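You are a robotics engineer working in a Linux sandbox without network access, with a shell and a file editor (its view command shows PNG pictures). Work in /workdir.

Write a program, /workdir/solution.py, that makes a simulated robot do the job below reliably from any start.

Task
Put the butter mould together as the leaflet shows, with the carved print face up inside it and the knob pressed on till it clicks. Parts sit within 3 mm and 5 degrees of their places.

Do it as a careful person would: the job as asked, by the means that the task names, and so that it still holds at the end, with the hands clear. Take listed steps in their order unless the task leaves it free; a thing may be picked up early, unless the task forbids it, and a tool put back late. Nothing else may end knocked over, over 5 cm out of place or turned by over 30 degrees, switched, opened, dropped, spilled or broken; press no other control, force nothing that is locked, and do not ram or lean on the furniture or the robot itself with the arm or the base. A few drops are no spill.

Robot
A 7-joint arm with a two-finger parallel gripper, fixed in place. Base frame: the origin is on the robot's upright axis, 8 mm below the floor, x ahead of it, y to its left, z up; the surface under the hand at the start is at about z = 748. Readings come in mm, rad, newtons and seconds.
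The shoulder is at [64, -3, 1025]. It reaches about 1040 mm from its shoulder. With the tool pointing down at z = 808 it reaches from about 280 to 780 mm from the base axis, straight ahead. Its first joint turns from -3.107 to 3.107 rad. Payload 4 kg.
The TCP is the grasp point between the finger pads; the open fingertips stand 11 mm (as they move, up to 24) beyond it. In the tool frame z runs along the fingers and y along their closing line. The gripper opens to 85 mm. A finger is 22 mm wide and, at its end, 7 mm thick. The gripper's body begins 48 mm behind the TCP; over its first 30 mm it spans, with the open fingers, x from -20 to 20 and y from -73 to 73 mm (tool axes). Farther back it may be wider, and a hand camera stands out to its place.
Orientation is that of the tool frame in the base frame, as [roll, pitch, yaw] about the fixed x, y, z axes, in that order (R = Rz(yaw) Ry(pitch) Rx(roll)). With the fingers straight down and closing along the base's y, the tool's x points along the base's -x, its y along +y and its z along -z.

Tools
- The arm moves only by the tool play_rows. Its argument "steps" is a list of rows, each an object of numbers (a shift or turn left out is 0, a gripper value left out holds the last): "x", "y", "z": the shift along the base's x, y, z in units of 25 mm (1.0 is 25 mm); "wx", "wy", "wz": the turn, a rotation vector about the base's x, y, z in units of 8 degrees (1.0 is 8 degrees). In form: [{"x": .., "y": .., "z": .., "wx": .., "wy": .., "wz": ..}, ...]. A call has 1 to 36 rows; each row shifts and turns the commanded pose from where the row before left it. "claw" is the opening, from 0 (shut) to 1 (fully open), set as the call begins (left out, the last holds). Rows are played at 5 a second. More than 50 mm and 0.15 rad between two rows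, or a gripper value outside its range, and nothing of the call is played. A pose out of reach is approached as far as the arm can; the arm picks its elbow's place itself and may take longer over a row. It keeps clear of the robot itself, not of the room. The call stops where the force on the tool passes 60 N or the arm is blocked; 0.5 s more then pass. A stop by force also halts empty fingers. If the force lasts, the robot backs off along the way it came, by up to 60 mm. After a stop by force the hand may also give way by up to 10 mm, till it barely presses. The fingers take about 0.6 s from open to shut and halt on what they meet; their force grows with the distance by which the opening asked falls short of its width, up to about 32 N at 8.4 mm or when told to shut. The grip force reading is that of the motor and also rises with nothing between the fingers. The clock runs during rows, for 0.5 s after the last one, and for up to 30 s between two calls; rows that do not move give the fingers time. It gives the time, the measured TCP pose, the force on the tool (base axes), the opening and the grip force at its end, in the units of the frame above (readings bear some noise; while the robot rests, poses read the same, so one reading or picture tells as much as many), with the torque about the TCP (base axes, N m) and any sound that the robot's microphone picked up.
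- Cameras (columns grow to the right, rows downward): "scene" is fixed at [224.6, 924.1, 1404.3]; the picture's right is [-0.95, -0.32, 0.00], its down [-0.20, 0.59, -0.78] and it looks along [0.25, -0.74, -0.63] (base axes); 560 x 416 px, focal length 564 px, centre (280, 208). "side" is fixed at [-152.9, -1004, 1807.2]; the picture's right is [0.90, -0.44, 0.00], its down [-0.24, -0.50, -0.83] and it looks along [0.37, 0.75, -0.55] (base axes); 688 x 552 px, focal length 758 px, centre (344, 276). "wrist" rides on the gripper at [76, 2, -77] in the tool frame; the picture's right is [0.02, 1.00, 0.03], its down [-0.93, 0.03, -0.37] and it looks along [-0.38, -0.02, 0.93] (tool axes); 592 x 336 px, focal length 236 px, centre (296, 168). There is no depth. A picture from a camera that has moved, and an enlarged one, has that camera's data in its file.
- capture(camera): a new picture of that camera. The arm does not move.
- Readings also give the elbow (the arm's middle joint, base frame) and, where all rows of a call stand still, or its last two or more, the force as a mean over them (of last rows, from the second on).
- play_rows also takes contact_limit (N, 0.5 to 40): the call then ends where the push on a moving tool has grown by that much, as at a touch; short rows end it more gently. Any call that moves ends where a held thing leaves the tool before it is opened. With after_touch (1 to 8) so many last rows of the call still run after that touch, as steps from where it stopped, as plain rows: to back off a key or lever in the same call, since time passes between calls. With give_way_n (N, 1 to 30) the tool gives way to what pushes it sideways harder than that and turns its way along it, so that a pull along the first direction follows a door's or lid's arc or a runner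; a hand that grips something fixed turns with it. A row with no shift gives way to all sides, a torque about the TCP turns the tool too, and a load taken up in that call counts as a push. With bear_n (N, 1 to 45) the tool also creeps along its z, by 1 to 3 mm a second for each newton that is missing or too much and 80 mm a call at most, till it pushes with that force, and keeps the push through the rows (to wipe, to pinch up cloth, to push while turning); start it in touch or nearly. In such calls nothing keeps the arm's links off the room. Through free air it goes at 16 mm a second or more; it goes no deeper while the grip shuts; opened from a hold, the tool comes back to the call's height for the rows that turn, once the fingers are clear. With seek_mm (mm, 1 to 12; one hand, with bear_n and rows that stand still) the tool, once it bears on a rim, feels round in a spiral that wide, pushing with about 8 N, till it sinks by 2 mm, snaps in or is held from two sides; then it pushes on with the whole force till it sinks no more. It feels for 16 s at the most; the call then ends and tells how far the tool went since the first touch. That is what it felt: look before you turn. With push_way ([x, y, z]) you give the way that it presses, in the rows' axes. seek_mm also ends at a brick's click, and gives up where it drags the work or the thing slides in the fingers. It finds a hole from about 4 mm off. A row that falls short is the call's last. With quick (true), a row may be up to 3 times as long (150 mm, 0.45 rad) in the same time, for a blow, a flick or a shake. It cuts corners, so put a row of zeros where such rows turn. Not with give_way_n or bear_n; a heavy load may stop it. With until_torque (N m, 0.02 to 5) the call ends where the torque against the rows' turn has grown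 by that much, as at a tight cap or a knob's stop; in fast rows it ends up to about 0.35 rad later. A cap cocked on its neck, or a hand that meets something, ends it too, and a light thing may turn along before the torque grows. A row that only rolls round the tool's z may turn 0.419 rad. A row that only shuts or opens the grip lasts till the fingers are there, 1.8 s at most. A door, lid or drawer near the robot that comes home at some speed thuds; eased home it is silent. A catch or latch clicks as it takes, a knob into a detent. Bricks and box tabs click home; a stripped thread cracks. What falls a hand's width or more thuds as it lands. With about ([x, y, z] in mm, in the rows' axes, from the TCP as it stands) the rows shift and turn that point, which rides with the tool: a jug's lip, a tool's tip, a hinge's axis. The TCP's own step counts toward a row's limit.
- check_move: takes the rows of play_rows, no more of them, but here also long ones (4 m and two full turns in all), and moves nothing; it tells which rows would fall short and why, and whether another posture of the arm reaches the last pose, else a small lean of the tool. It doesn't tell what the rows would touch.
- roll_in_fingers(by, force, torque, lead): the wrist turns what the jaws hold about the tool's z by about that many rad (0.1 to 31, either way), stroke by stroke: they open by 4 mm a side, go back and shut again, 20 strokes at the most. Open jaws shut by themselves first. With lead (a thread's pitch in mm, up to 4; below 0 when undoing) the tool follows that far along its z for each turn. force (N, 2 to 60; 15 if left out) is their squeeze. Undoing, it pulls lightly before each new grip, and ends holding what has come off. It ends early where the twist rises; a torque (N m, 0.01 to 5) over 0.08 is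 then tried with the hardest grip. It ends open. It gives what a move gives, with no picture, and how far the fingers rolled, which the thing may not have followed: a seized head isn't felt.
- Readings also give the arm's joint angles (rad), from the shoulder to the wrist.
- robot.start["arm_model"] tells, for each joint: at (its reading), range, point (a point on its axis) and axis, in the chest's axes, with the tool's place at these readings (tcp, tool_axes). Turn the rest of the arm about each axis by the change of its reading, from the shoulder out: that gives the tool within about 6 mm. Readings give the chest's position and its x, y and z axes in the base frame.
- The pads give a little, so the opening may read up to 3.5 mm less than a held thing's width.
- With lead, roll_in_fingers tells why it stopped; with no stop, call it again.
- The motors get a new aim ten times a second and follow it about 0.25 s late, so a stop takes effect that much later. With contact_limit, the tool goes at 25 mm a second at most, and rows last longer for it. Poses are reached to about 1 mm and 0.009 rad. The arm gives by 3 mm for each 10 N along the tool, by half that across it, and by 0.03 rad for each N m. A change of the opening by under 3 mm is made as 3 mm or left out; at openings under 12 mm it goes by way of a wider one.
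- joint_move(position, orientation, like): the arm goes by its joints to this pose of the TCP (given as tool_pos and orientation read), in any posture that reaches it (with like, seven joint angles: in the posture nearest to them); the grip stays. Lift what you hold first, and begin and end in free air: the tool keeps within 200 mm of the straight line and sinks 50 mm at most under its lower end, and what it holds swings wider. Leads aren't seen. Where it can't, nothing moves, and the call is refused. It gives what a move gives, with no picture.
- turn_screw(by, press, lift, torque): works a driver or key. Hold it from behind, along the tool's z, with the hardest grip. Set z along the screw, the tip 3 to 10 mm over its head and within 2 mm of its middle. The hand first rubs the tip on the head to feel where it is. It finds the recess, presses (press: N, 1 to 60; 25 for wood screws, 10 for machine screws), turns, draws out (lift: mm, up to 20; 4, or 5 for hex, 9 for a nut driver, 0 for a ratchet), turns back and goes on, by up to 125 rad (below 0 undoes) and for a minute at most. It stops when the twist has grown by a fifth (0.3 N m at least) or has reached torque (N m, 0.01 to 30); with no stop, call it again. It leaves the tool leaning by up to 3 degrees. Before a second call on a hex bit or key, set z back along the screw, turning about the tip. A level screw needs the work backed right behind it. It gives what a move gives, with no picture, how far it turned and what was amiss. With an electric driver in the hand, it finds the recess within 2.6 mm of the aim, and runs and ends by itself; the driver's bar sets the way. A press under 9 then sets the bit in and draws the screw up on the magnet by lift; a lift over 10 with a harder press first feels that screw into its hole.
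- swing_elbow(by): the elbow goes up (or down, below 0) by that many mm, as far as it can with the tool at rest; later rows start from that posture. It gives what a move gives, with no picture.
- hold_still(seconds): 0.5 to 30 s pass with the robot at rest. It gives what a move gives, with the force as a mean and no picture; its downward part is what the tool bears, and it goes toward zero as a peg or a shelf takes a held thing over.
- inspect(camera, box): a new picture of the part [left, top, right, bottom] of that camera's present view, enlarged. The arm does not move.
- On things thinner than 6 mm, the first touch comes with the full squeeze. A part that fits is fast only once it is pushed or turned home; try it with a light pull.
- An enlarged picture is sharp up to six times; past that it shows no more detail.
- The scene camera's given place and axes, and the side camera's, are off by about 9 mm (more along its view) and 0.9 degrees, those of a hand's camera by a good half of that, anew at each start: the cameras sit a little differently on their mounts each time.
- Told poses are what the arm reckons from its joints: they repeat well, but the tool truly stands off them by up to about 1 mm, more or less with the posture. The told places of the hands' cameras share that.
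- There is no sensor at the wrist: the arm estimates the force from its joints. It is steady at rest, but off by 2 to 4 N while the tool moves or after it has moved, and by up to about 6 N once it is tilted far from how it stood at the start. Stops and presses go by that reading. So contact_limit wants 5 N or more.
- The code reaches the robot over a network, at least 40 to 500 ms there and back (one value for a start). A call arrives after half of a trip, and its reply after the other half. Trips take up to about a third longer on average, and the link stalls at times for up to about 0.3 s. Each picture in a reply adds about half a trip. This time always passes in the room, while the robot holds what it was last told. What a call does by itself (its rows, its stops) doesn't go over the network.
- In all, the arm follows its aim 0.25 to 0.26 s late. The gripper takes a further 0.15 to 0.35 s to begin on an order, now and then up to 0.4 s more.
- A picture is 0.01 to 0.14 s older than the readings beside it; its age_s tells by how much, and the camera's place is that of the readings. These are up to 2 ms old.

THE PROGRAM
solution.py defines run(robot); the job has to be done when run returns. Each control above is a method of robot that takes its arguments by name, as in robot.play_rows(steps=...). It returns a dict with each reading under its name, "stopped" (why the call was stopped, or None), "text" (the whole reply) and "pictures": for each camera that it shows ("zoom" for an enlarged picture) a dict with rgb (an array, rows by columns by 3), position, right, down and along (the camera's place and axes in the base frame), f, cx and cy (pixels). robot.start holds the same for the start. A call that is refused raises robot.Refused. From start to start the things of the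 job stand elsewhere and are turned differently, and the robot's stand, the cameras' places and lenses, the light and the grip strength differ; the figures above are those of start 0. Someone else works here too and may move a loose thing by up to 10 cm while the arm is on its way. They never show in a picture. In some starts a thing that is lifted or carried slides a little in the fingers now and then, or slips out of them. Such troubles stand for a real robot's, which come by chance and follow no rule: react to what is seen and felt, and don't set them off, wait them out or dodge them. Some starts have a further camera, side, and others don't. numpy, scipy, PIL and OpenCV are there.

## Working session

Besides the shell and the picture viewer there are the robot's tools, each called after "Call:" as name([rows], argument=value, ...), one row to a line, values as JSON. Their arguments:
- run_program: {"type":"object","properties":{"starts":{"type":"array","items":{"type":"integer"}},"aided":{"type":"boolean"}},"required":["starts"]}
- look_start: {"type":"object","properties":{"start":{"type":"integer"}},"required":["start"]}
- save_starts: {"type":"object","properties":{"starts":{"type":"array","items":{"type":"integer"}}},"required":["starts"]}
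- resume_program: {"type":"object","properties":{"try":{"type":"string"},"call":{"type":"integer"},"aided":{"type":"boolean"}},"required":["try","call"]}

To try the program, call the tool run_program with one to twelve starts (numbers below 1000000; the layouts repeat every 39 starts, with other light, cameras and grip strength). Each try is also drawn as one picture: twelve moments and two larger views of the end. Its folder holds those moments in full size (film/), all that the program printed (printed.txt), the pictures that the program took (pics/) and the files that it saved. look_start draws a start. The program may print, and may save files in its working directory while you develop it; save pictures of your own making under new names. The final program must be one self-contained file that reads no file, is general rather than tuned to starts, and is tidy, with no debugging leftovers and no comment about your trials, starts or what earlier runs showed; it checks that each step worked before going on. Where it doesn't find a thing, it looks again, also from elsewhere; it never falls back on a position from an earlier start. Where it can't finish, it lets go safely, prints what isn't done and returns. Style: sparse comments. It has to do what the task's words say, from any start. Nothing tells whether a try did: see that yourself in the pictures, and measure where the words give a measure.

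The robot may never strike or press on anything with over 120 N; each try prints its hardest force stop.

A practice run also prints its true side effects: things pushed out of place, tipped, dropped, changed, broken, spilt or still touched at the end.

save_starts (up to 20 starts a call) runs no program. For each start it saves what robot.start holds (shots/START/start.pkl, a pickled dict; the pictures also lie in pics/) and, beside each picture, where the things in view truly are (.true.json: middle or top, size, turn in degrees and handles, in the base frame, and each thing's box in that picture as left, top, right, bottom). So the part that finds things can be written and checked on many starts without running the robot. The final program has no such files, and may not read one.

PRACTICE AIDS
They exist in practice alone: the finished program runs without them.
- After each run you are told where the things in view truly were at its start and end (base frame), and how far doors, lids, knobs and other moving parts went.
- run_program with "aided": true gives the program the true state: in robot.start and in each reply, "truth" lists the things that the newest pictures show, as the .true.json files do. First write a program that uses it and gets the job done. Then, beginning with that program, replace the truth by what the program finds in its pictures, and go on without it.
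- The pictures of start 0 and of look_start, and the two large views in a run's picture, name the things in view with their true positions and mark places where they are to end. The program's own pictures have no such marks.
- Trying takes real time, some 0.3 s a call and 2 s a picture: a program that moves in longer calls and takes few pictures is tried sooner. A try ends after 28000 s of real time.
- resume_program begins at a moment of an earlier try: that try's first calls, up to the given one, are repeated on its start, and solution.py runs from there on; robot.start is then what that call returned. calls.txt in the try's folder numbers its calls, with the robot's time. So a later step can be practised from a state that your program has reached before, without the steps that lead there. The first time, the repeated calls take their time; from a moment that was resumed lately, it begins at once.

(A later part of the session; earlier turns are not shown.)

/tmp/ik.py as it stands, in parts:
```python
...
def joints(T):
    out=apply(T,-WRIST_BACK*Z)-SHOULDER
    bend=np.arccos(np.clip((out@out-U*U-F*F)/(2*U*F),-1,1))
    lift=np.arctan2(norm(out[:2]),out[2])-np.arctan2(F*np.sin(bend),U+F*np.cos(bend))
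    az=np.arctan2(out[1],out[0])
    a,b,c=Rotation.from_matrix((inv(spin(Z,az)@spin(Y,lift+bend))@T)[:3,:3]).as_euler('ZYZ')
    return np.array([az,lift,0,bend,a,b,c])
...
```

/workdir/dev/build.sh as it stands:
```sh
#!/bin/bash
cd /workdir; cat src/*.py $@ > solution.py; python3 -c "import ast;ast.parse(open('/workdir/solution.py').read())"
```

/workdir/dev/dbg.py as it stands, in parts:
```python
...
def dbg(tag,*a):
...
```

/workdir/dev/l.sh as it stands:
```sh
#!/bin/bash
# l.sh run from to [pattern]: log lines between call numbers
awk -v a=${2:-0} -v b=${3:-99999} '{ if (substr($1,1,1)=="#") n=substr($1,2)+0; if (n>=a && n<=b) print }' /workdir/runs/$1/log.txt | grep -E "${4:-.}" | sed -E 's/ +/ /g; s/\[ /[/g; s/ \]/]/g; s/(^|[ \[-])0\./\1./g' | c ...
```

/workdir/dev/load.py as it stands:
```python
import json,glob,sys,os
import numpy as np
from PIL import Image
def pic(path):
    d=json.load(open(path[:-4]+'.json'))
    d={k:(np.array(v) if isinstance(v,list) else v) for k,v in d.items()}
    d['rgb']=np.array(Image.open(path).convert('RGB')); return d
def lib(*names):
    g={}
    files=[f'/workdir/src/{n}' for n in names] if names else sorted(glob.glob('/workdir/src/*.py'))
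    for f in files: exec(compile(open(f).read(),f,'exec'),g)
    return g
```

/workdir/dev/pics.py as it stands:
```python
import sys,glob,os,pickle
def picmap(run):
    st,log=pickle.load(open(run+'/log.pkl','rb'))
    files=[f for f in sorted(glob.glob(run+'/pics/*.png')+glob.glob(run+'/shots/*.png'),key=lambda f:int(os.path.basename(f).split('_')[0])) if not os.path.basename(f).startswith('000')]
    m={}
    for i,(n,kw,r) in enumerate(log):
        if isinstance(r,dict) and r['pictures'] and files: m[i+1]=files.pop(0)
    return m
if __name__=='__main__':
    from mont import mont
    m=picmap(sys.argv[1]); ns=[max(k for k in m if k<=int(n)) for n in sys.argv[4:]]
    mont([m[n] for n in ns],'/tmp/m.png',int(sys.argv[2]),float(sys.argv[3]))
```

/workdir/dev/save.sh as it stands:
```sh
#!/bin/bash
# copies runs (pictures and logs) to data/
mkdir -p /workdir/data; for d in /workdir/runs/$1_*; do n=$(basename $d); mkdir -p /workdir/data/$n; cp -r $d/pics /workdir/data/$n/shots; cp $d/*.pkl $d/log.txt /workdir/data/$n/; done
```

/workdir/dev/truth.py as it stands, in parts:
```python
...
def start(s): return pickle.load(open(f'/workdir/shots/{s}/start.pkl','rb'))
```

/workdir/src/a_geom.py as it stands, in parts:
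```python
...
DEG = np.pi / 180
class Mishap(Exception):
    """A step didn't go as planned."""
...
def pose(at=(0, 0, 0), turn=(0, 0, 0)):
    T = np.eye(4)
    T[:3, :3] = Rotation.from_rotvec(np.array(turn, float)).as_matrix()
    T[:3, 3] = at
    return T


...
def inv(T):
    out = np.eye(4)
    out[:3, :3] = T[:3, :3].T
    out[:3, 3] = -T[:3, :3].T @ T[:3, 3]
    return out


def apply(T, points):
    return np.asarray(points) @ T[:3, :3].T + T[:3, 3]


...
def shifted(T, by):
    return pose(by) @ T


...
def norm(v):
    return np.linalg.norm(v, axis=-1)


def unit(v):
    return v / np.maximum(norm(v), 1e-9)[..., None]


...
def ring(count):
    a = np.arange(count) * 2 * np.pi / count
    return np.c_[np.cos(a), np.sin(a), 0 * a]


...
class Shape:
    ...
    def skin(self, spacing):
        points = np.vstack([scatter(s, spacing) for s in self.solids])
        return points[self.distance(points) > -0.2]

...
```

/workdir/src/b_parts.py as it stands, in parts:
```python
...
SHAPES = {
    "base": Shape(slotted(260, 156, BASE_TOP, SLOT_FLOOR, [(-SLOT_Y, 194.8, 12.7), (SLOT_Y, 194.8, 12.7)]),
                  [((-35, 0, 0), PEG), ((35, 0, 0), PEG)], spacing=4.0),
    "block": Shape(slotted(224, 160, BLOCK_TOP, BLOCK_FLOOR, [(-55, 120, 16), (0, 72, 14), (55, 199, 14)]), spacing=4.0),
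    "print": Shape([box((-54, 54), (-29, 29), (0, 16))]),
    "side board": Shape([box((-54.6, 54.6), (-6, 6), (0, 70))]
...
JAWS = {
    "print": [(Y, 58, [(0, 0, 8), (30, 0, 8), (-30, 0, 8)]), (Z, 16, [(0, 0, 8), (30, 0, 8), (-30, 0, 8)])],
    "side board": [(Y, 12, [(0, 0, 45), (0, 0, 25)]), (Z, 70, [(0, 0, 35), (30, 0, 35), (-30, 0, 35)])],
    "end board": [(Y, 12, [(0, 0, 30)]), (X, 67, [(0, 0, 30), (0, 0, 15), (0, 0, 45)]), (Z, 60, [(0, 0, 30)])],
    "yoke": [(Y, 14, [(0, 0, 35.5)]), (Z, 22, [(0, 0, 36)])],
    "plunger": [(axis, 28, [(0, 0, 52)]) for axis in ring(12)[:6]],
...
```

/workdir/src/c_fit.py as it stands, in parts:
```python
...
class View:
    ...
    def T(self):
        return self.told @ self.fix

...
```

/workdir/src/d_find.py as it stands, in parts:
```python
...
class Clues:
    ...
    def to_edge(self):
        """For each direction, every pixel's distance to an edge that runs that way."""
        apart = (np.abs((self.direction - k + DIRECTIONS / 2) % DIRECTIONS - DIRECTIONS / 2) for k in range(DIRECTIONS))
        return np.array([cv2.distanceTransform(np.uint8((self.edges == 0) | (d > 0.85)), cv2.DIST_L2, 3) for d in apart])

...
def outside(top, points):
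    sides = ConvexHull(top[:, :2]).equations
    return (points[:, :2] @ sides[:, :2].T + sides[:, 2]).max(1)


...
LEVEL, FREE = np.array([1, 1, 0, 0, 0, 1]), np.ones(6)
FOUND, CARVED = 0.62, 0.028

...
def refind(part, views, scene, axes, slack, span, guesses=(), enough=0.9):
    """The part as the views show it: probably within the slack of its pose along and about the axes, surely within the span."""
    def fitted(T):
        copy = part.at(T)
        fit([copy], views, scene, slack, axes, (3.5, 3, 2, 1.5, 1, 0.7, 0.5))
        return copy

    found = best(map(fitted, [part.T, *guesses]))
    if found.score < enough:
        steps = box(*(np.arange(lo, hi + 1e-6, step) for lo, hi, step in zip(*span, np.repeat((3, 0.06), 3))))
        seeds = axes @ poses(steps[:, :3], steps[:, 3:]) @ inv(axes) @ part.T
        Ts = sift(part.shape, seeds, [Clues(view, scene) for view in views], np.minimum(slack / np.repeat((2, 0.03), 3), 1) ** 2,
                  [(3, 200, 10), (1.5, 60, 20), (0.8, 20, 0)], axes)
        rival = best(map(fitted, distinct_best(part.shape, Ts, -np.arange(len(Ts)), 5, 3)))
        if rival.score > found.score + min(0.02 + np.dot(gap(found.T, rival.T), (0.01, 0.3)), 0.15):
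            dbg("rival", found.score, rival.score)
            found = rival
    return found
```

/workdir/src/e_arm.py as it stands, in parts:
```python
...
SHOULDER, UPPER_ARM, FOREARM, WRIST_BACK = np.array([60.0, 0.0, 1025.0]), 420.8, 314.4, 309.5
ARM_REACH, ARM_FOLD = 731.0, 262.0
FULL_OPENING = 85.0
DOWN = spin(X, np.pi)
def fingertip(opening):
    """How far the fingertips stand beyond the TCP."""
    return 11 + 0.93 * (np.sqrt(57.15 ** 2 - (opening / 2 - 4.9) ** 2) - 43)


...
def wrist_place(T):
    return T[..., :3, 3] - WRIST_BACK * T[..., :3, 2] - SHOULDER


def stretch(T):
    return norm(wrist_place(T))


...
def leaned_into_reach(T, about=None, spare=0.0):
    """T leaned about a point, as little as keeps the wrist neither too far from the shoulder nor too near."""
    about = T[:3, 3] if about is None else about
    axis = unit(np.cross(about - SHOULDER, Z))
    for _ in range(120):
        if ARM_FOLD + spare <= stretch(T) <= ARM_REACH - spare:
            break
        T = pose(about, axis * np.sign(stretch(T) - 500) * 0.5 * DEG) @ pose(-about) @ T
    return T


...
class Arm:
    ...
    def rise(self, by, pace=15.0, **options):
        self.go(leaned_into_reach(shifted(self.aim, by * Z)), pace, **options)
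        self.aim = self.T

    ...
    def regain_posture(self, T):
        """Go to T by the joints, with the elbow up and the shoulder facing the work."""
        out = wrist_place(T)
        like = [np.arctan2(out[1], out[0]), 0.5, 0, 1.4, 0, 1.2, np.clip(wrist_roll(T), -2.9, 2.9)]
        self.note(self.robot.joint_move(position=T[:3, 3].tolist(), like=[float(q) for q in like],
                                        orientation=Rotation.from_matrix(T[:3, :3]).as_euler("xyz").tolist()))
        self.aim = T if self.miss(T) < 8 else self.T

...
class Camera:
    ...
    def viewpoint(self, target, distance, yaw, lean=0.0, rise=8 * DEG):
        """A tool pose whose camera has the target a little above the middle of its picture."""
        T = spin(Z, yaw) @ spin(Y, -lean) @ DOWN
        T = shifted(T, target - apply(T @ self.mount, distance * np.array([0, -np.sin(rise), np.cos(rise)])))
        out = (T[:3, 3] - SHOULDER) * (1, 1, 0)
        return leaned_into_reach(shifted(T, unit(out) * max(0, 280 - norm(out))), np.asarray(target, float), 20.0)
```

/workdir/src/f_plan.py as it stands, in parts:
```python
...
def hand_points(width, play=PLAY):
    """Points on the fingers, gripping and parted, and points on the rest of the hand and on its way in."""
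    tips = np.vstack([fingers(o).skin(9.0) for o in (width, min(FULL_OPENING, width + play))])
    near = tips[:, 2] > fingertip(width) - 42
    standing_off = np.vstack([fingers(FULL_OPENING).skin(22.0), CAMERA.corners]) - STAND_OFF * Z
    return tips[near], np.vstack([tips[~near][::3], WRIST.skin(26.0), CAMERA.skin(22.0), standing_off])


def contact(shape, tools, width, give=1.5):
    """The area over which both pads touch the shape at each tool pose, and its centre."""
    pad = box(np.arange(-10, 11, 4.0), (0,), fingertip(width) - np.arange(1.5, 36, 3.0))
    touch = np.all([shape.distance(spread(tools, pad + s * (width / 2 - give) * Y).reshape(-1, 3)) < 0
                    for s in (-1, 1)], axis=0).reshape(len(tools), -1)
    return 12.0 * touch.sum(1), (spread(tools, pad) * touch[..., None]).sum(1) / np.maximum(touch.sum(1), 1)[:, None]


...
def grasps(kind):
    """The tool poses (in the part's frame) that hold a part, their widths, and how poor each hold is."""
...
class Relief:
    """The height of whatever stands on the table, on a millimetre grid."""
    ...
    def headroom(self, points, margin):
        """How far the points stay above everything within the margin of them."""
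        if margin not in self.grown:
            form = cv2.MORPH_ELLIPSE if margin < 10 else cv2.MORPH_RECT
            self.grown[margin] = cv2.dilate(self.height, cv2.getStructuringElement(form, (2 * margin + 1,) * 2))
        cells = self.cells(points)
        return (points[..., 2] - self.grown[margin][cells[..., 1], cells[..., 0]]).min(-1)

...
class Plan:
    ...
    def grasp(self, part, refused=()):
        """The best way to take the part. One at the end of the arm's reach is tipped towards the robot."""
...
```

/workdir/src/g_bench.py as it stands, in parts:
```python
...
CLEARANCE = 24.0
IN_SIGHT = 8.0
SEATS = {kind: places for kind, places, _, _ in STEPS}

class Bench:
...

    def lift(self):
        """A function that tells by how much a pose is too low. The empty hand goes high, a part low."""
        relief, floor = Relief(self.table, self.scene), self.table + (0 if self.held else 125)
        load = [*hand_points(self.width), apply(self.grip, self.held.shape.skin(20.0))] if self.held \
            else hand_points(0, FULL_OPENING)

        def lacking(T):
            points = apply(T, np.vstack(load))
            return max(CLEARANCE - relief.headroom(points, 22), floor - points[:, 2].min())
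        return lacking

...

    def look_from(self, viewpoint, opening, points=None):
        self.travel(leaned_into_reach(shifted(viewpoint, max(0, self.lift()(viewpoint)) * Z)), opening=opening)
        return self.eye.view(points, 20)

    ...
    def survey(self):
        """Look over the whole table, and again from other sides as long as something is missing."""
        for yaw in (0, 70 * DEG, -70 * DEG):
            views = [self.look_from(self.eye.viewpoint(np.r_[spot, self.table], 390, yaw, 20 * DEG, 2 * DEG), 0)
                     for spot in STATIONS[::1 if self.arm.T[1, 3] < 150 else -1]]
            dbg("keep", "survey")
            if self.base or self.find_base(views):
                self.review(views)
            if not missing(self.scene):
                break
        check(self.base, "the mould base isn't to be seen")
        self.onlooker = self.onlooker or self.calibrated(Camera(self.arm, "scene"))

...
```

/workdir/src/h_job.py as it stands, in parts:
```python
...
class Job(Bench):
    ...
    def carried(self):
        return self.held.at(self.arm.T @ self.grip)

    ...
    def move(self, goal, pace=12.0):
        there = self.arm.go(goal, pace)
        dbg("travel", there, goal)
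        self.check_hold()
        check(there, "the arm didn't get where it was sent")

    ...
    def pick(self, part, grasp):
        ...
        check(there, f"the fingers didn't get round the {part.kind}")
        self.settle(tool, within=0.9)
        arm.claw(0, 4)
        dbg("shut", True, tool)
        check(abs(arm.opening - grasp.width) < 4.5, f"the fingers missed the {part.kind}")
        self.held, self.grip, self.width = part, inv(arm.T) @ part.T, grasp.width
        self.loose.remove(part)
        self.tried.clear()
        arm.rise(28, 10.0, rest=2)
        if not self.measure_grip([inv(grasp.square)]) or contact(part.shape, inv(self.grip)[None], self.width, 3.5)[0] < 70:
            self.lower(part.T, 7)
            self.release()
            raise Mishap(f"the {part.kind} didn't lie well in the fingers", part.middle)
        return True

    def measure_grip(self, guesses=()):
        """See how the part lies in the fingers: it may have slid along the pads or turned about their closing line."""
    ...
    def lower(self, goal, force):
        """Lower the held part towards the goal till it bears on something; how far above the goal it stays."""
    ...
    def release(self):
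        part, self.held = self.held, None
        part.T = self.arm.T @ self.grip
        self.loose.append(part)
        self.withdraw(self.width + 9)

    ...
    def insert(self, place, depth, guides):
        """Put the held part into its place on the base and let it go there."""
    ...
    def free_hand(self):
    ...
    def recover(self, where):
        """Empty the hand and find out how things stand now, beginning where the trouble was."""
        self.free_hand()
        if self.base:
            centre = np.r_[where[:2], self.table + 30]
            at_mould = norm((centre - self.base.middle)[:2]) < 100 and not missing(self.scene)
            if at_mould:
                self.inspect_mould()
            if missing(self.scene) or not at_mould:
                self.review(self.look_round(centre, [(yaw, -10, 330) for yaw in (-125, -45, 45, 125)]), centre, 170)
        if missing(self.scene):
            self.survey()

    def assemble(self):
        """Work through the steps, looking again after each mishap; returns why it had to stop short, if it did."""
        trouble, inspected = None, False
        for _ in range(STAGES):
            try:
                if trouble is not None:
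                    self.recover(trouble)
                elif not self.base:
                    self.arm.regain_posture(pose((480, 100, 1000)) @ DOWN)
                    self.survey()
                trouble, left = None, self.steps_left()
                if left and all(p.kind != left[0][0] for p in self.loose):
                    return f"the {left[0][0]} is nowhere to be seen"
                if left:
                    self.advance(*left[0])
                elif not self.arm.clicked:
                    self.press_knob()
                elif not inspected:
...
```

```bash
cd /workdir && sed -i "/tag=='rival'/d" dev/dbg.py && dev/build.sh dev/dbg.py dev/wrap.py; dev/l.sh 018_start45 0 200 | grep -v -E "settled|lower|down|shut"
```

```text
#13 30s bases [np.float64(0.9), np.float64(0.9)] [487.583 153.547 766.667]
#26 60s cal [-2.659 -2.357 3.875 -.001 .012 -.001] .93
#26 60s tracked [.088 .247 .152 . -. .] .9 264.16
#26 60s upright leaflet [858. 124. 872.] .9
#26 60s upright block [501. 437. 751.] .79
#26 60s upright block [548. -120. 751.] .76
#26 60s upright side board [602. -124. 784.] .8
#26 60s upright side board [556. 436. 784.] .75
#26 60s upright plunger [687. 89. 784.] .83
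#26 60s upright print [666. 325. 748.] .91
#26 60s upright end board [547. -120. 779.] .84
#26 60s upright end board [501. 437. 778.] .8
#26 60s upright yoke [366. 59. 762.] .86
#26 60s upright yoke [366. 441. 763.] .8
#26 60s upright knob [673. 198. 756.] .84
#26 60s known 0 placed; missing []
#27 60s onlooker .89 [-3.139 2.453 10.335 .001 -.01 -.013]
#30 85s look print [.007 -.405 -.782 -. -.001 -.001] .92 lean .15 .61
#36 94s inhand [-.393 -.081 .279 .001 -.009 .] .95 [288.]
#36 94s goal 0 2 .1 [. -. 1.] [489.742 154.696 775.922]
#39 99s inhand [.033 .407 3.058 -.002 -.016 -.006] .91 [228.]
#40 99s mould [-.294 -.181 -.027 -. -. -.] .89 [-.002 -.014 -.004 -. -. -.] .89
#47 109s placed print [-.568 -.213 -.524 -. -.002 -.008] .97
#50 115s look side board [-.331 -.109 -.122 -.001 . -.001] .91 lean .52 .4
#56 125s inhand [-.228 .334 .686 .002 .002 -.002] .91 [864.]
#56 125s goal 0 2 .09 [. -. 1.] [523.638 165.148 765.929]
#59 130s inhand [-.455 -.076 -.276 .002 -.007 -.] .89 [864.]
#60 130s mould [.092 .236 -.108 . -. .] .92 [.067 -.107 -.028 . -. .] .86
#67 141s placed side board [.345 .186 -.222 -.001 -.001 -.001] .88
#71 151s look side board [.329 -.633 .261 . -. -.001] .9 lean .15 .47
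#77 162s inhand [.169 -.778 .465 .004 .001 -.004] .93 [864.]
#77 162s goal 0 1 .1 [-. . 1.] [455.214 143.944 765.907]
#80 166s inhand [.359 .108 .273 -.005 .002 -.] .91 [864.]
#81 166s mould [.042 .252 -.19 . . -.001] .83 [-.013 -.004 -.029 . . -.] .81
#91 178s inhand [-1.133 .006 -.043 .002 -.035 -.001] .92 [864.]
#98 185s inhand [-1.241 -.213 -.54 .002 -.031 -.001] .93 [864.]
#107 197s placed side board [.322 .27 .044 -.001 -.006 -.] .88
#110 205s look end board [-.427 -.595 .103 -. .001 -.004] .87 lean .25 .24
#116 216s inhand [.152 .413 -.187 -.002 -.004 -.006] .88 [852.]
#116 216s goal 0 8 .0 [-. -. 1.] [507.566 96.423 775.915]
```

Call:
run_program(starts=[39,42,45])

```text
start 39: the program ran to its end; ended at 809 s after 351 calls; force stops 0; side effects: none; picture: runs/019_start39/film.png
truly, at the start (base frame, mm): mould base middle [458.0, 288.0, 770.0], turned 7.0 degrees; carved print middle [686.0, 369.0, 756.0], turned 127.0 degrees; side board middle [571.0, 528.0, 792.0], turned 98.0 degrees; end board middle [517.0, 520.0, 787.0], turned -84.0 degrees; dark yoke middle [390.0, 458.0, 771.0], turned 99.0 degrees; side board middle [522.0, -85.0, 792.0], turned -87.0 degrees; end board middle [467.0, -87.0, 787.0], turned 93.0 degrees; dark yoke middle [492.0, 144.0, 771.0], turned -11.0 degrees; butter plunger middle [634.0, -4.0, 791.0], turned -96.0 degrees; plunger knob middle [708.0, 152.0, 764.0], turned 163.0 degrees
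truly, at the end (base frame, mm): mould base middle [458.0, 288.0, 770.0], turned 7.0 degrees; carved print middle [458.0, 288.0, 792.0], turned -173.0 degrees; side board middle [454.0, 324.0, 809.0], turned -173.0 degrees; end board middle [398.0, 280.0, 814.0], turned -83.0 degrees; dark yoke middle [539.0, 298.0, 835.0], turned 97.0 degrees; side board middle [463.0, 252.0, 809.0], turned 7.0 degrees; end board middle [519.0, 296.0, 814.0], turned -83.0 degrees; dark yoke middle [378.0, 278.0, 835.0], turned 97.0 degrees; butter plunger middle [460.0, 289.0, 843.0], turned 7.0 degrees; plunger knob middle [460.0, 289.0, 892.0], turned -163.0 degrees; draining block middle [517.0, 520.0, 759.0], turned -82.0 degrees; draining block middle [467.0, -87.0, 759.0], turned -87.0 degrees
Looking again: there is no way to take the print.
#248 499s MISHAP
Looking again: there is no way to take the print.
#259 531s MISHAP
Looking again: there is no way to take the print.
#270 563s MISHAP
Looking again: there is no way to take the print.
#281 596s MISHAP
Looking again: there is no way to take the print.
#292 629s MISHAP
Looking again: there is no way to take the print.
#303 661s MISHAP
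Looking again: there is no way to take the print.
#314 695s MISHAP
Looking again: there is no way to take the print.
#325 728s MISHAP
Looking again: there is no way to take the print.
#336 760s MISHAP
Looking again: there is no way to take the print.
#347 793s MISHAP
Stopped because there is no way to take the print. Not done: placing the print.
cpu 146 s

start 42: the program ran to its end; ended at 844 s after 380 calls; force stops 0; side effects: none; picture: runs/019_start42/film.png
truly, at the start (base frame, mm): mould base middle [450.0, 115.0, 760.0], turned -92.0 degrees; carved print middle [639.0, 273.0, 746.0], turned 11.0 degrees; side board middle [503.0, 437.0, 782.0], turned 106.0 degrees; end board middle [450.0, 422.0, 777.0], turned -74.0 degrees; dark yoke middle [397.0, 406.0, 771.0], turned 106.0 degrees; side board middle [586.0, -169.0, 782.0], turned -84.0 degrees; end board middle [532.0, -175.0, 777.0], turned -86.0 degrees; dark yoke middle [477.0, -181.0, 771.0], turned 96.0 degrees; butter plunger middle [727.0, -184.0, 782.0], turned -29.0 degrees; plunger knob middle [705.0, 65.0, 754.0], turned -94.0 degrees; draining block middle [532.0, -175.0, 749.0], turned -84.0 degrees
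truly, at the end (base frame, mm): mould base middle [450.0, 115.0, 760.0], turned -92.0 degrees; carved print middle [451.0, 115.0, 782.0], turned 88.0 degrees; side board middle [487.0, 114.0, 799.0], turned 88.0 degrees; end board middle [449.0, 53.0, 804.0], turned 178.0 degrees; dark yoke middle [448.0, 34.0, 826.0], turned -2.0 degrees; side board middle [415.0, 116.0, 799.0], turned -92.0 degrees; end board middle [453.0, 176.0, 804.0], turned -2.0 degrees; dark yoke middle [453.0, 196.0, 826.0], turned 178.0 degrees; butter plunger middle [452.0, 116.0, 834.0], turned 88.0 degrees; plunger knob middle [452.0, 116.0, 882.0], turned -57.0 degrees; draining block middle [450.0, 422.0, 749.0], turned -74.0 degrees
solution.py:592: RuntimeWarning: overflow encountered in square
  near = np.maximum(1 - (self.to_edge[way, v, u] / (1.5 + tolerance * scale)) ** 2, 0)
Looking again: there is no way to take the print.
#268 534s MISHAP
Looking again: there is no way to take the print.
#280 567s MISHAP
Looking again: there is no way to take the print.
#292 600s MISHAP
Looking again: there is no way to take the print.
#304 632s MISHAP
Looking again: there is no way to take the print.
#316 666s MISHAP
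Looking again: there is no way to take the print.
#328 698s MISHAP
Looking again: there is no way to take the print.
#340 731s MISHAP
Looking again: there is no way to take the print.
#352 764s MISHAP
Looking again: there is no way to take the print.
#364 796s MISHAP
Looking again: there is no way to take the print.
#376 828s MISHAP
Stopped because there is no way to take the print. Not done: placing the print.
cpu 136 s

start 45: the program ran to its end; ended at 511 s after 236 calls; force stops 0; side effects: mould yoke1 on the floor; picture: runs/019_start45/film.png
truly, at the start (base frame, mm): mould base middle [489.0, 154.0, 762.0], turned -73.0 degrees; carved print middle [666.0, 325.0, 748.0], turned 117.0 degrees; side board middle [556.0, 436.0, 784.0], turned 89.0 degrees; end board middle [501.0, 437.0, 779.0], turned 89.0 degrees; dark yoke middle [366.0, 441.0, 763.0], turned 104.0 degrees; side board middle [602.0, -125.0, 784.0], turned -94.0 degrees; end board middle [547.0, -120.0, 779.0], turned 86.0 degrees; dark yoke middle [365.0, 59.0, 763.0], turned 109.0 degrees; butter plunger middle [686.0, 89.0, 783.0], turned -92.0 degrees; plunger knob middle [673.0, 198.0, 756.0], turned -132.0 degrees; draining block middle [501.0, 437.0, 751.0], turned -91.0 degrees
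truly, at the end (base frame, mm): mould base middle [489.0, 154.0, 762.0], turned -73.0 degrees; carved print middle [489.0, 155.0, 784.0], turned 107.0 degrees; side board middle [524.0, 165.0, 801.0], turned 107.0 degrees; end board middle [508.0, 97.0, 806.0], turned 17.0 degrees; dark yoke middle [514.0, 77.0, 827.0], turned 17.0 degrees; side board middle [455.0, 144.0, 801.0], turned -73.0 degrees; end board middle [472.0, 213.0, 806.0], turned -163.0 degrees; dark yoke middle [332.0, 24.0, 23.0], turned 147.0 degrees; butter plunger middle [686.0, 89.0, 783.0], turned -92.0 degrees; plunger knob middle [673.0, 198.0, 756.0], turned -132.0 degrees; draining block middle [501.0, 437.0, 751.0], turned -91.0 degrees
s MISHAP
#206 421s travel FAIL [  5.4 -72.4  -0.2] [0.002 0.001 0.003]  F [0.4, 0.7, -1.5] op 0.0 [('out of reach, approached as far as the arm can', 'row 10 (
#209 424s travel FAIL [ 60.4 -20.3  -0. ] [ 0.01  -0.007 -0.008]  F [0.8, 0.8, -1.7] op 0.0 [('out of reach, approached as far as the arm can', 'row 7
#221 473s travel FAIL [ -0.1 -15.1  -0.1] [-0.002 -0.001 -0.   ]  F [0.8, 0.7, -0.5] op 0.0 [('out of reach, approached as far as the arm can', 'row 1
#224 475s travel FAIL [  58.  -280.    -0.3] [-0.105  0.138 -0.009]  F [1.3, 1.0, -0.2] op 0.0 [('out of reach, approached as far as the arm can', 'ro
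#227 478s travel FAIL [ 217.3 -310.9   -5.9] [ 0.01  -0.007 -0.009]  F [1.4, 1.6, 0.2] op 0.0 [('out of reach, approached as far as the arm can', 'row
Stopped because the yoke is nowhere to be seen. Not done: placing the yoke, placing the plunger, placing the knob, pressing the knob on.
cpu 107 s
```

```bash
cd /workdir && dev/save.sh 019; dev/l.sh 019_start39 225 259 | grep -v -E "settled|lower|down|shut"; echo; dev/l.sh 019_start42 255 268 | grep -v -E "settled|lower|down|shut"; echo; W=330 dev/l.sh 019_start45 165 240 | grep -v -E "settled|lower|reviewed"
```

```text
#226 450s inhand [.295 .051 -.426 . -.005 .] .64 [396.]
#227 450s mould [.135 -.214 .026 -. -. -.001] .75 [.743 1.345 -.038 . -. -.004] .58
#234 463s placed knob [-.103 .192 1.458 .001 .006 .] .79
#237 471s touch [.9 .4 1.9] [-.005 .001 .001] STOP F [-1.6, .0, 4.0] op .0 
#238 474s press [1.5 1.2 -1.3] [-.001 -.002 .] F [-4.3, -4.1, 25.0] op .0 [('heard', 'snap')] 
#248 499s tracked [.104 -.008 -.151 . . -.] .89 96.2
#248 499s rival .0 .64
#248 499s reviewed print [.977 -2.276 17.713 -.171 -.025 -.004] .64 32.68
#248 499s reviewed side board [.25 -.136 -.164 -. -.006 -.002] .86 91.38
#248 499s reviewed side board [.295 -.596 -.215 -.008 -.005 -.002] .84 93.31
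#248 499s reviewed end board [-.085 -.625 -.164 .004 -. .007] .87 42.44
#248 499s reviewed end board [.195 .607 -.386 -.006 -.003 .] .89 40.97
#248 499s reviewed yoke [-.201 -.065 -.354 .001 -.001 .] .86 107.21
#248 499s reviewed yoke [.194 .007 .087 .002 -.006 -.] .85 107.36
#248 499s reviewed plunger [.942 -.03 .665 -.018 -.004 -.006] .8 45.14
#248 499s reviewed knob [.511 .883 .384 -.006 .008 .] .75 96.39
#248 499s known 8 placed; missing []
Looking again: there is no way to take the print.
#248 499s MISHAP
#259 531s tracked [.003 -.125 .051 . . -.] .89 96.24
#259 531s reviewed side board [.222 .04 -.15 .003 -.005 -.002] .87 91.04
#259 531s reviewed side board [.331 -.518 -.225 -.007 -.005 -.001] .86 93.07
#259 531s reviewed end board [-.009 -.52 -.125 .006 -.003 .005] .89 42.88
#259 531s reviewed end board [.091 -.647 -.084 .004 .002 -.] .88 40.74
#259 531s reviewed yoke [-.222 -.005 -.337 -. . .001] .86 106.66
#259 531s reviewed yoke [.273 -.04 .137 .003 -.008 -.001] .85 107.34
#259 531s reviewed plunger [1.001 .106 .659 -.017 -.005 -.004] .81 45.65
#259 531s reviewed knob [.492 .897 .408 -.006 .008 .] .77 96.39
#259 531s reviewed print [.086 -.302 .151 .02 .002 .001] .63 32.33
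#259 531s known 8 placed; missing []
Looking again: there is no way to take the print.
#259 531s MISHAP

#257 506s touch [.2 -.2 1.] [.002 -.001 .] STOP F [.4, .6, .9] op .0 
#258 510s press [.7 1.4 -1.2] [-. -.003 .] F [-4.7, -.8, 24.8] op .0 [('heard', 'snap')] 
#268 534s tracked [-.222 .279 .029 . .001 -.002] .95 91.87
#268 534s rival .0 .71
#268 534s reviewed print [-.359 .15 19.267 .026 .02 .012] .71 24.0
#268 534s reviewed side board [.17 .278 .088 . .001 .] .87 93.55
#268 534s reviewed side board [-.316 -.124 -.388 .002 -.001 -.001] .86 95.18
#268 534s reviewed end board [.984 -.507 -.568 -.009 .001 .003] .78 41.02
#268 534s reviewed end board [.603 .246 -.662 .008 .005 -.002] .92 38.81
#268 534s reviewed yoke [.39 -1.252 .43 -.027 -.013 .008] .86 100.98
#268 534s reviewed yoke [.26 .578 -.025 .016 -.011 .004] .81 107.71
#268 534s reviewed plunger [.471 .647 2.197 -.006 .002 .] .86 29.95
#268 534s reviewed knob [.625 .791 -.008 -.003 . .] .76 95.14
#268 534s known 8 placed; missing []
Looking again: there is no way to take the print.
#268 534s MISHAP

#165 309s look yoke [-.392 -.153 -.197 . -. -.001] .78 lean .39 .55
#167 317s down [-.2 -.5 -.4] [-.002 -.004 -.002] F [1.7, 1.8, -.1] op 27.9 
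#168 319s shut [-.1 -.5 -.3] [-.002 -.004 -.002] F [1.7, 1.8, .7] op 14.1 
Looking again: the yoke slipped out of the fingers.
#169 320s MISHAP
#182 345s tracked [.328 -.007 .194 -. -. .001] .93 84.18
#182 345s upright yoke [447. 436. 771.] .4
#182 345s level yoke [490. 154. 798.] .43 [. 1. .]
#182 345s tilted yoke [491. 153. 816.] .4 [-.336 .914 .228]
#182 345s known 6 placed; missing ['yoke']
#196 378s tracked [.222 .308 -.258 -. -. -.] .95 146.21
#196 378s upright yoke [603. -125. 769.] .3
#196 378s level yoke [451. 433. 784.] .39 [. .002 -1.]
#196 378s tilted yoke [321. 353. 781.] .42 [.447 -.28 -.85]
#196 378s known 6 placed; missing ['yoke']
#206 421s travel FAIL [5.4 -72.4 -.2] [.002 .001 .003] F [.4, .7, -1.5] op .0 [('out of reach, approached as far as the arm can', 'row 10 (row 10: joint 1 at its end (1 is at the shoulder); short by 18.0 mm and .0 rad)')] [3.063, -1.016, 1.658, 1.051, .963, 1.428, .222]
#209 424s travel FAIL [60.4 -20.3 -.] [.01 -.007 -.008] F [.8, .8, -1.7] op .0 [('out of reach, approached as far as the arm can', 'row 7 (row 7: joint 1 at its end (1 is at the shoulder); short by 10.0 mm and .0 rad)')] [3.058, -.833, 1.655, 1.473, .887, 1.22, -.155]
#214 432s tracked [-.157 .278 -.147 -. . .001] .94 110.52
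#214 432s upright yoke [491. -115. 771.] .36
#214 432s level yoke [491. -115. 771.] .36 [. .001 1.]
#214 432s tilted yoke [495. 145. 833.] .41 [.208 .922 .327]
#214 432s known 6 placed; missing ['yoke']
#221 473s travel FAIL [-.1 -15.1 -.1] [-.002 -.001 -.] F [.8, .7, -.5] op .0 [('out of reach, approached as far as the arm can', 'row 11 (row 11: joint 1 at its end (1 is at the shoulder); short by 14.0 mm and .0 rad)')] [3.061, -.997, 1.651, 1.114, 1.304, 1.97, -2.201]
#224 475s travel FAIL [58. -280. -.3] [-.105 .138 -.009] F [1.3, 1.0, -.2] op .0 [('out of reach, approached as far as the arm can', 'row 2 (row 2: joint 1 at its end (1 is at the shoulder); short by 26.0 mm and .017 rad)')] [3.061, -1.004, 1.653, 1.121, 1.299, 1.96, -2.218]
#227 478s travel FAIL [217.3 -310.9 -5.9] [.01 -.007 -.009] F [1.4, 1.6, .2] op .0 [('out of reach, approached as far as the arm can', 'row 1 (row 1: joint 1 at its end (1 is at the shoulder); short by 27.0 mm and .0 rad)')] [3.056, -1.0, 1.649, 1.138, 1.295, 1.953, -2.234]
#232 484s tracked [-.144 -.608 -.12 -. -. -.001] .92 106.54
#232 484s upright yoke [480. 176. 840.] .34
#232 484s level yoke [539. 152. 798.] .37 [-. . -1.]
#232 484s tilted yoke [482. 146. 845.] .32 [.919 .382 .093]
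#232 484s known 6 placed; missing ['yoke']
Stopped because the yoke is nowhere to be seen. Not done: placing the yoke, placing the plunger, placing the knob, pressing the knob on.
```

View /workdir/runs/019_start45/film.png

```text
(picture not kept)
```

```bash
cd /workdir && python3 - <<'E'
import pickle
st,log=pickle.load(open('runs/019_start45/log.pkl','rb'))
for i in range(166,173):
    n,kw,r=log[i]; print(i+1,n,{k:(v if k!='steps' else len(v)) for k,v in kw.items()},r.get('time_s'),r.get('tool_pos'),r.get('opening'),r.get('grip_force'),r.get('heard'),r['stopped'])
for i in range(0,232):
    n,kw,r=log[i]
    if n=='swing_elbow' : print(i+1,log[i-1][2].get('joint angles'),r['joint angles'],r['elbow'])
E
python3 dev/pics.py runs/019_start45 2 1 164 165
```

```text
167 play_rows {'steps': 9, 'contact_limit': 12} 316.6 [365.2, 58.7, 797.8] 27.9 0.0 None None
168 play_rows {'steps': 4, 'claw': 0.0} 318.6 [365.3, 58.7, 797.9] 14.1 28.4 None None
169 play_rows {'steps': 5} 320.0 [365.5, 58.7, 826.1] 0.0 22.0 None stopped in row 5: the held thing left the tool; the commanded pose is now the measured one
170 play_rows {'steps': 4, 'claw': 0.0} 321.5 [365.5, 58.7, 826.0] 0.0 22.3 thud, thud None
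171 play_rows {'steps': 6} 323.4 [365.9, 59.0, 896.2] 0.0 21.9 None None
172 play_rows {'steps': 3, 'claw': 1.0} 325.6 [365.2, 59.0, 896.0] 85.1 0.1 None None
173 play_rows {'steps': 14, 'claw': 1.0} 329.1 [339.6, 10.9, 1002.4] 85.1 0.1 None None
15 [0.92, 0.78, 0.621, 1.318, -0.155, 1.382, -2.19] [0.726, 0.728, 0.246, 1.309, 0.08, 1.372, -2.386] [273.9, 183.2, 1338.0]
22 [0.103, 0.63, -0.559, 1.503, 0.464, 1.253, 0.614] [0.435, 0.559, -0.005, 1.518, 0.154, 1.173, 0.881] [263.8, 89.1, 1382.1]
68 [0.145, 0.812, 0.714, 1.365, -0.548, 1.164, -1.021] [-0.173, 0.733, 0.108, 1.347, -0.086, 1.065, -1.358] [337.1, -54.1, 1337.1]
93 [0.513, 0.986, -0.654, 1.023, 0.559, 1.292, 0.463] [0.7, 0.904, -0.173, 1.035, 0.145, 1.213, 0.689] [316.0, 209.0, 1286.0]
115 [0.133, 0.695, 0.63, 1.587, -0.466, 1.016, -1.014] [-0.079, 0.642, 0.274, 1.578, -0.206, 0.951, -1.23] [312.0, -26.2, 1360.9]
137 [0.646, 0.784, -0.574, 1.414, 0.45, 1.08, 0.506] [0.792, 0.728, -0.295, 1.421, 0.229, 1.03, 0.67] [259.0, 194.0, 1340.1]
174 [0.487, -0.082, 0.6, 2.093, -0.138, 1.068, -1.815] [0.487, -0.082, 0.599, 2.093, -0.138, 1.068, -1.815] [36.1, -19.9, 1443.9]
177 [0.382, 0.26, 0.545, 1.752, -0.222, 1.33, -0.365] [0.382, 0.26, 0.546, 1.752, -0.222, 1.33, -0.365] [166.1, 36.0, 1431.1]
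184 [-0.044, -0.089, 0.599, 2.054, -0.199, 0.887, 0.752] [-0.044, -0.089, 0.599, 2.054, -0.199, 0.887, 0.752] [25.9, -5.0, 1444.0]
187 [-0.009, 0.407, 0.546, 1.511, -0.442, 0.997, 0.675] [-0.257, 0.38, 0.176, 1.501, -0.248, 0.953, 0.522] [211.1, -45.1, 1415.1]
198 [1.531, -0.845, 1.48, 1.646, 0.524, 1.447, 1.168] [1.925, -0.335, 2.559, 1.634, -0.152, 1.333, 1.922] [123.1, -121.1, 1423.0]
201 [2.388, -0.799, 2.539, 0.878, 0.075, 1.548, 1.536] [2.431, -0.78, 2.665, 0.874, -0.016, 1.55, 1.585] [293.9, -179.0, 1326.0]
204 [2.765, -0.632, 2.447, 1.229, 0.089, 1.218, 1.012] [3.056, -0.56, 3.012, 1.215, -0.274, 1.253, 1.267] [282.8, -0.9, 1382.1]
207 [3.063, -1.016, 1.658, 1.051, 0.963, 1.428, 0.222] [3.063, -1.014, 1.66, 1.051, 0.962, 1.428, 0.222] [414.0, -16.0, 1253.1]
210 [3.058, -0.833, 1.655, 1.473, 0.887, 1.22, -0.155] [3.058, -0.833, 1.653, 1.47, 0.887, 1.223, -0.152] [367.0, -13.2, 1313.1]
213 [2.142, -0.892, 1.136, 1.948, 0.756, 1.299, 0.096] [1.859, -0.195, 1.656, 1.953, -0.124, 0.993, 1.101] [93.0, -69.1, 1439.0]
216 [1.187, 0.646, 2.053, 2.033, -0.501, 1.124, -0.208] [1.939, 0.099, 2.21, 2.03, 0.239, 0.979, -1.072] [58.0, 49.0, 1442.9]
219 [2.529, -0.607, 2.238, 1.367, 0.831, 1.379, -1.574] [2.985, -0.478, 3.06, 1.346, 0.382, 1.19, -1.253] [253.9, -11.9, 1399.0]
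222 [3.061, -0.997, 1.651, 1.114, 1.304, 1.97, -2.201] [3.061, -0.997, 1.653, 1.115, 1.302, 1.969, -2.199] [410.1, -16.1, 1259.1]
225 [3.061, -1.004, 1.653, 1.121, 1.299, 1.96, -2.218] [3.061, -1.005, 1.653, 1.121, 1.299, 1.96, -2.218] [411.9, -16.0, 1256.1]
228 [3.056, -1.0, 1.649, 1.138, 1.295, 1.953, -2.234] [3.056, -1.0, 1.649, 1.138, 1.295, 1.953, -2.234] [411.0, -18.0, 1257.2]
231 [2.939, -0.59, 1.667, 1.742, 0.771, 1.681, -2.62] [3.035, -0.389, 2.002, 1.74, 0.614, 1.51, -2.398] [214.9, -2.0, 1415.9]
```

View /tmp/m.png

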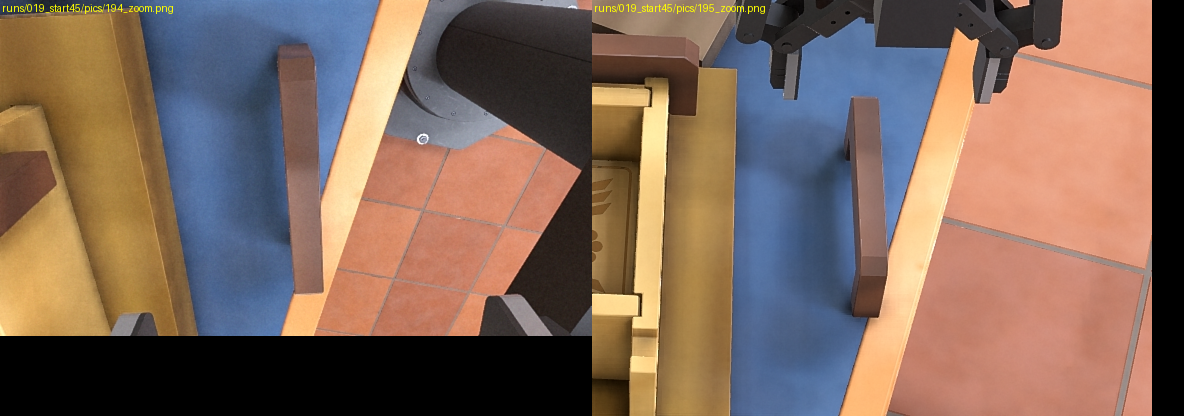

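```bash
cd /workdir && cat > /tmp/u1.py <<'E'
import sys; sys.path.insert(0,'/workdir/dev')
from data import *
for kind in JAWS:
    G,w,c=grasps(kind)
    m=(G[:,2,2]<-.999)&(G[:,1,1]>.99)
    print(kind,[(round(T[0,3]),round(SHAPES[kind].hi[2]-T[2,3]+fingertip(ww),1),round(float(cc),2)) for T,ww,cc in zip(G[m],w[m],c[m]) if abs(T[0,3])<1])
E
python3 /tmp/u1.py | sed 's/np.float64//g'; grep -h "look " runs/019*/log.txt | sed -E 's/\[.*\]//' | awk '{print $4,$5,$(NF-3),$(NF-1),$NF}' | sort | tr '\n' ';'
```

```text
print [(0, (7.5), 0.84), (0, (10.5), 0.56), (0, (13.5), 0.42), (0, (16.5), 0.33), (0, (19.5), 0.33), (0, (22.5), 0.33), (0, (25.5), 0.33), (0, (28.5), 0.33), (0, (31.5), 0.33), (0, (34.5), 0.33)]
side board [(0, (15.5), 0.7), (0, (18.5), 0.61), (0, (21.5), 0.53), (0, (24.5), 0.47), (0, (27.5), 0.41), (0, (30.5), 0.36), (0, (33.5), 0.32), (0, (36.5), 0.28), (0, (35.5), 0.3)]
end board [(0, (20.5), 0.44), (0, (23.5), 0.38), (0, (26.5), 0.33), (0, (29.5), 0.29), (0, (32.5), 0.25), (0, (35.5), 0.22)]
yoke [(0, (5.0), 0.92), (0, (8.0), 0.62), (0, (11.0), 0.47), (0, (14.0), 0.37), (0, (17.0), 0.3), (0, (20.0), 0.25), (0, (23.0), 0.22), (0, (26.0), 0.22), (0, (29.0), 0.22), (0, (32.0), 0.22), (0, (35.0), 0.22), (0, (38.0), 0.24)]
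plunger [(0, (25.5), 2.24), (0, (28.5), 2.0), (0, (31.5), 1.81), (0, (34.5), 1.65), (0, (37.5), 1.51), (0, (40.5), 1.4), (0, (43.5), 1.29), (0, (46.5), 1.19), (0, (49.5), 1.08)]
knob [(0, (15.5), 1.26), (0, (18.5), 1.0), (0, (21.5), 0.83), (0, (24.5), 0.83), (0, (27.5), 0.83), (0, (30.5), 0.83), (0, (33.5), 0.83), (0, (36.5), 0.83), (0, (39.5), 0.83)]
end board 0.82 0.45 0.34;end board 0.83 0.15 0.28;end board 0.85 0.09 0.24;end board 0.85 0.3 0.26;end board 0.89 0.29 0.31;end board 0.9 0.29 0.3;knob 0.81 0.81 7.22 0.81;knob 0.85 0.85 7.62 0.82;plunger 0.85 0.85 7.51 0.78;plunger 0.85 0.85 7.68 0.88;print 0.84 0.84 7.43 1.07;print 0.85 0.85 0.09 0.48;print 0.92 0.92 0.15 0.61;side board 0.86 0.27 0.36;side board 0.86 7.62 0.8;side board 0.87 0.23 0.48;side board 0.88 0.03 0.39;side board 0.91 0.12 0.4;side board 0.92 0.15 0.47;yoke 0.77 0.77 0.15 0.5;yoke 0.78 0.78 0.27 0.54;yoke 0.78 0.78 0.39 0.55;yoke 0.8 0.8 0.19 0.52;yoke 0.81 0.81 0.12 0.51;yoke 0.83 0.83 0.09 0.52;
```

```bash
cd /workdir && cat > dev/sub.py <<'E'
import glob
def sub(key,a,b):
    path=glob.glob('/workdir/src/'+key+'_*.py')[0] if len(key)==1 else key
    s=open(path).read(); assert s.count(a)==1,(path,a,s.count(a)); open(path,'w').write(s.replace(a,b))
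E
python3 - <<'E'
import sys; sys.path.insert(0,'dev')
from sub import sub
sub('e','''    """T leaned about a point, as little as keeps the wrist neither too far from the shoulder nor too near."""
''','''    """T leaned about a point, as little as keeps the wrist in reach and the elbow ahead of the shoulder."""
''')
sub('e','''        if ARM_FOLD + spare <= stretch(T) <= ARM_REACH - spare:
            break
''','''        highest_elbow = UPPER_ARM * unit(Z + (0.1 + 0.004 * spare) * unit(wrist_place(T) * (1, 1, 0)))
        if ARM_FOLD + spare <= stretch(T) <= ARM_REACH - spare and norm(wrist_place(T) - highest_elbow) > FOREARM:
            break
''')
sub('e','np.sign(stretch(T) - 500)','np.sign(stretch(T) - 680)')
sub('e','''        out = (T[:3, 3] - SHOULDER) * (1, 1, 0)
        return leaned_into_reach(shifted(T, unit(out) * max(0, 280 - norm(out))), np.asarray(target, float), 20.0)
''','''        out = (T[:3, 3] - SHOULDER) * (1, 1, 0)
        return leaned_into_reach(shifted(T, unit(out) * max(0, 300 - norm(out))), target, 20.0)
''')
sub('d','''        return np.array([cv2.distanceTransform(np.uint8((self.edges == 0) | (d > 0.85)), cv2.DIST_L2, 3) for d in apart])''',
'''        return np.minimum([cv2.distanceTransform(np.uint8((self.edges == 0) | (d > 0.85)), cv2.DIST_L2, 3) for d in apart], 999)''')
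sub('d','    if found.score < enough:','    if found.score < enough and found.shown > IN_SIGHT:')
sub('d','FOUND, CARVED = 0.62, 0.028','FOUND, IN_SIGHT, CARVED = 0.62, 8.0, 0.028')
sub('g','IN_SIGHT = 8.0\n','')
sub('g','''        for yaw in (0, 70 * DEG, -70 * DEG):
''','''        for yaw in (0, 70 * DEG, -70 * DEG):
            self.mind_posture()
''')
sub('g','''    def look_from(self''','''    def mind_posture(self):
        arm = self.arm
        if abs(arm.joints[2]) > 0.9 or abs(arm.joints[4]) > 2 or min(arm.joints[1:6:2]) < 0:
            arm.rise(max(0.0, self.table + 260 - arm.T[2, 3]), 30.0)
            arm.regain_posture(pose((480, 100, self.table + 260)) @ DOWN)
            dbg("posture", arm.joints)

    def look_from(self''')
sub('h','''                    self.arm.regain_posture(pose((480, 100, 1000)) @ DOWN)
''','')
sub('h','''        self.free_hand()
        if self.base:
''','''        self.free_hand()
        self.mind_posture()
        if self.base:
''')
sub('h','''        arm.rise(28, 10.0, rest=2)
        if not self.measure_grip([inv(grasp.square)]) or contact(part.shape, inv(self.grip)[None], self.width, 3.5)[0] < 70:
            self.lower(part.T, 7)
            self.release()
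            raise Mishap(f"the {part.kind} didn't lie well in the fingers", part.middle)
        return True
''','''        self.draw_in()
        arm.rise(28, 10.0, rest=2)
        seen = self.measure_grip([inv(grasp.square)])
        hold, planned = contact(part.shape, np.array([inv(self.grip), grasp.square]), self.width, 3.5)[0]
        if not seen or hold < min(0.55 * planned, 300):
            self.lower(part.T, 7)
            self.release()
            raise Mishap(f"the {part.kind} didn't lie well in the fingers", part.middle)
        return True

    def draw_in(self):
        """Bring a part that stood near the table's rim further in before it is raised."""
        corners, relief = self.carried.corners, Relief(self.table, self.scene)
        load, shifts = apply(self.arm.T, self.load()) + 6 * Z, [0 * Z]
        for way in ring(24):
            shifts += itertools.takewhile(lambda shift: relief.headroom(load + shift, 18) > 3, np.outer(range(10, 200, 10), way))
        shift = min(shifts, key=lambda s: max(outside(self.top, corners + s).max(), -90) + 0.2 * norm(s))
        if norm(shift) > 15:
            dbg("draw in", shift, outside(self.top, corners).max(), outside(self.top, corners + shift).max())
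            self.move(shifted(self.arm.aim, 6 * Z))
            self.move(shifted(self.arm.aim, shift), 20.0)
''')
sub('g','''    def lift(self):''','''    def load(self):
        """Points on the hand and on what it holds, in the tool's frame."""
        if self.held:
            return np.vstack([*hand_points(self.width, 0), apply(self.grip, self.held.shape.skin(15.0))])
        return np.vstack(hand_points(0, FULL_OPENING))

    def lift(self):''')
sub('g','''        relief, floor = Relief(self.table, self.scene), self.table + (0 if self.held else 125)
        load = [*hand_points(self.width), apply(self.grip, self.held.shape.skin(20.0))] if self.held \\
            else hand_points(0, FULL_OPENING)
''','''        relief, load, floor = Relief(self.table, self.scene), self.load(), self.table + (0 if self.held else 125)
''')
sub('g','apply(T, np.vstack(load))','apply(T, load)')
E
dev/build.sh dev/dbg.py dev/wrap.py; python3 - <<'E'
import pickle,numpy as np
J=np.array([pickle.load(open(f'/workdir/shots/{s}/start.pkl','rb'))['joint angles'] for s in range(58)]); P=np.array([pickle.load(open(f'/workdir/shots/{s}/start.pkl','rb'))['tool_pos'] for s in range(58)])
print(J.min(0),J.max(0),P.min(0),P.max(0),np.abs(J[:,2]).min())
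E
```

```text
Traceback (most recent call last):
  File "<stdin>", line 2, in <module>
FileNotFoundError: [Errno 2] No such file or directory: '/workdir/shots/41/start.pkl'
```

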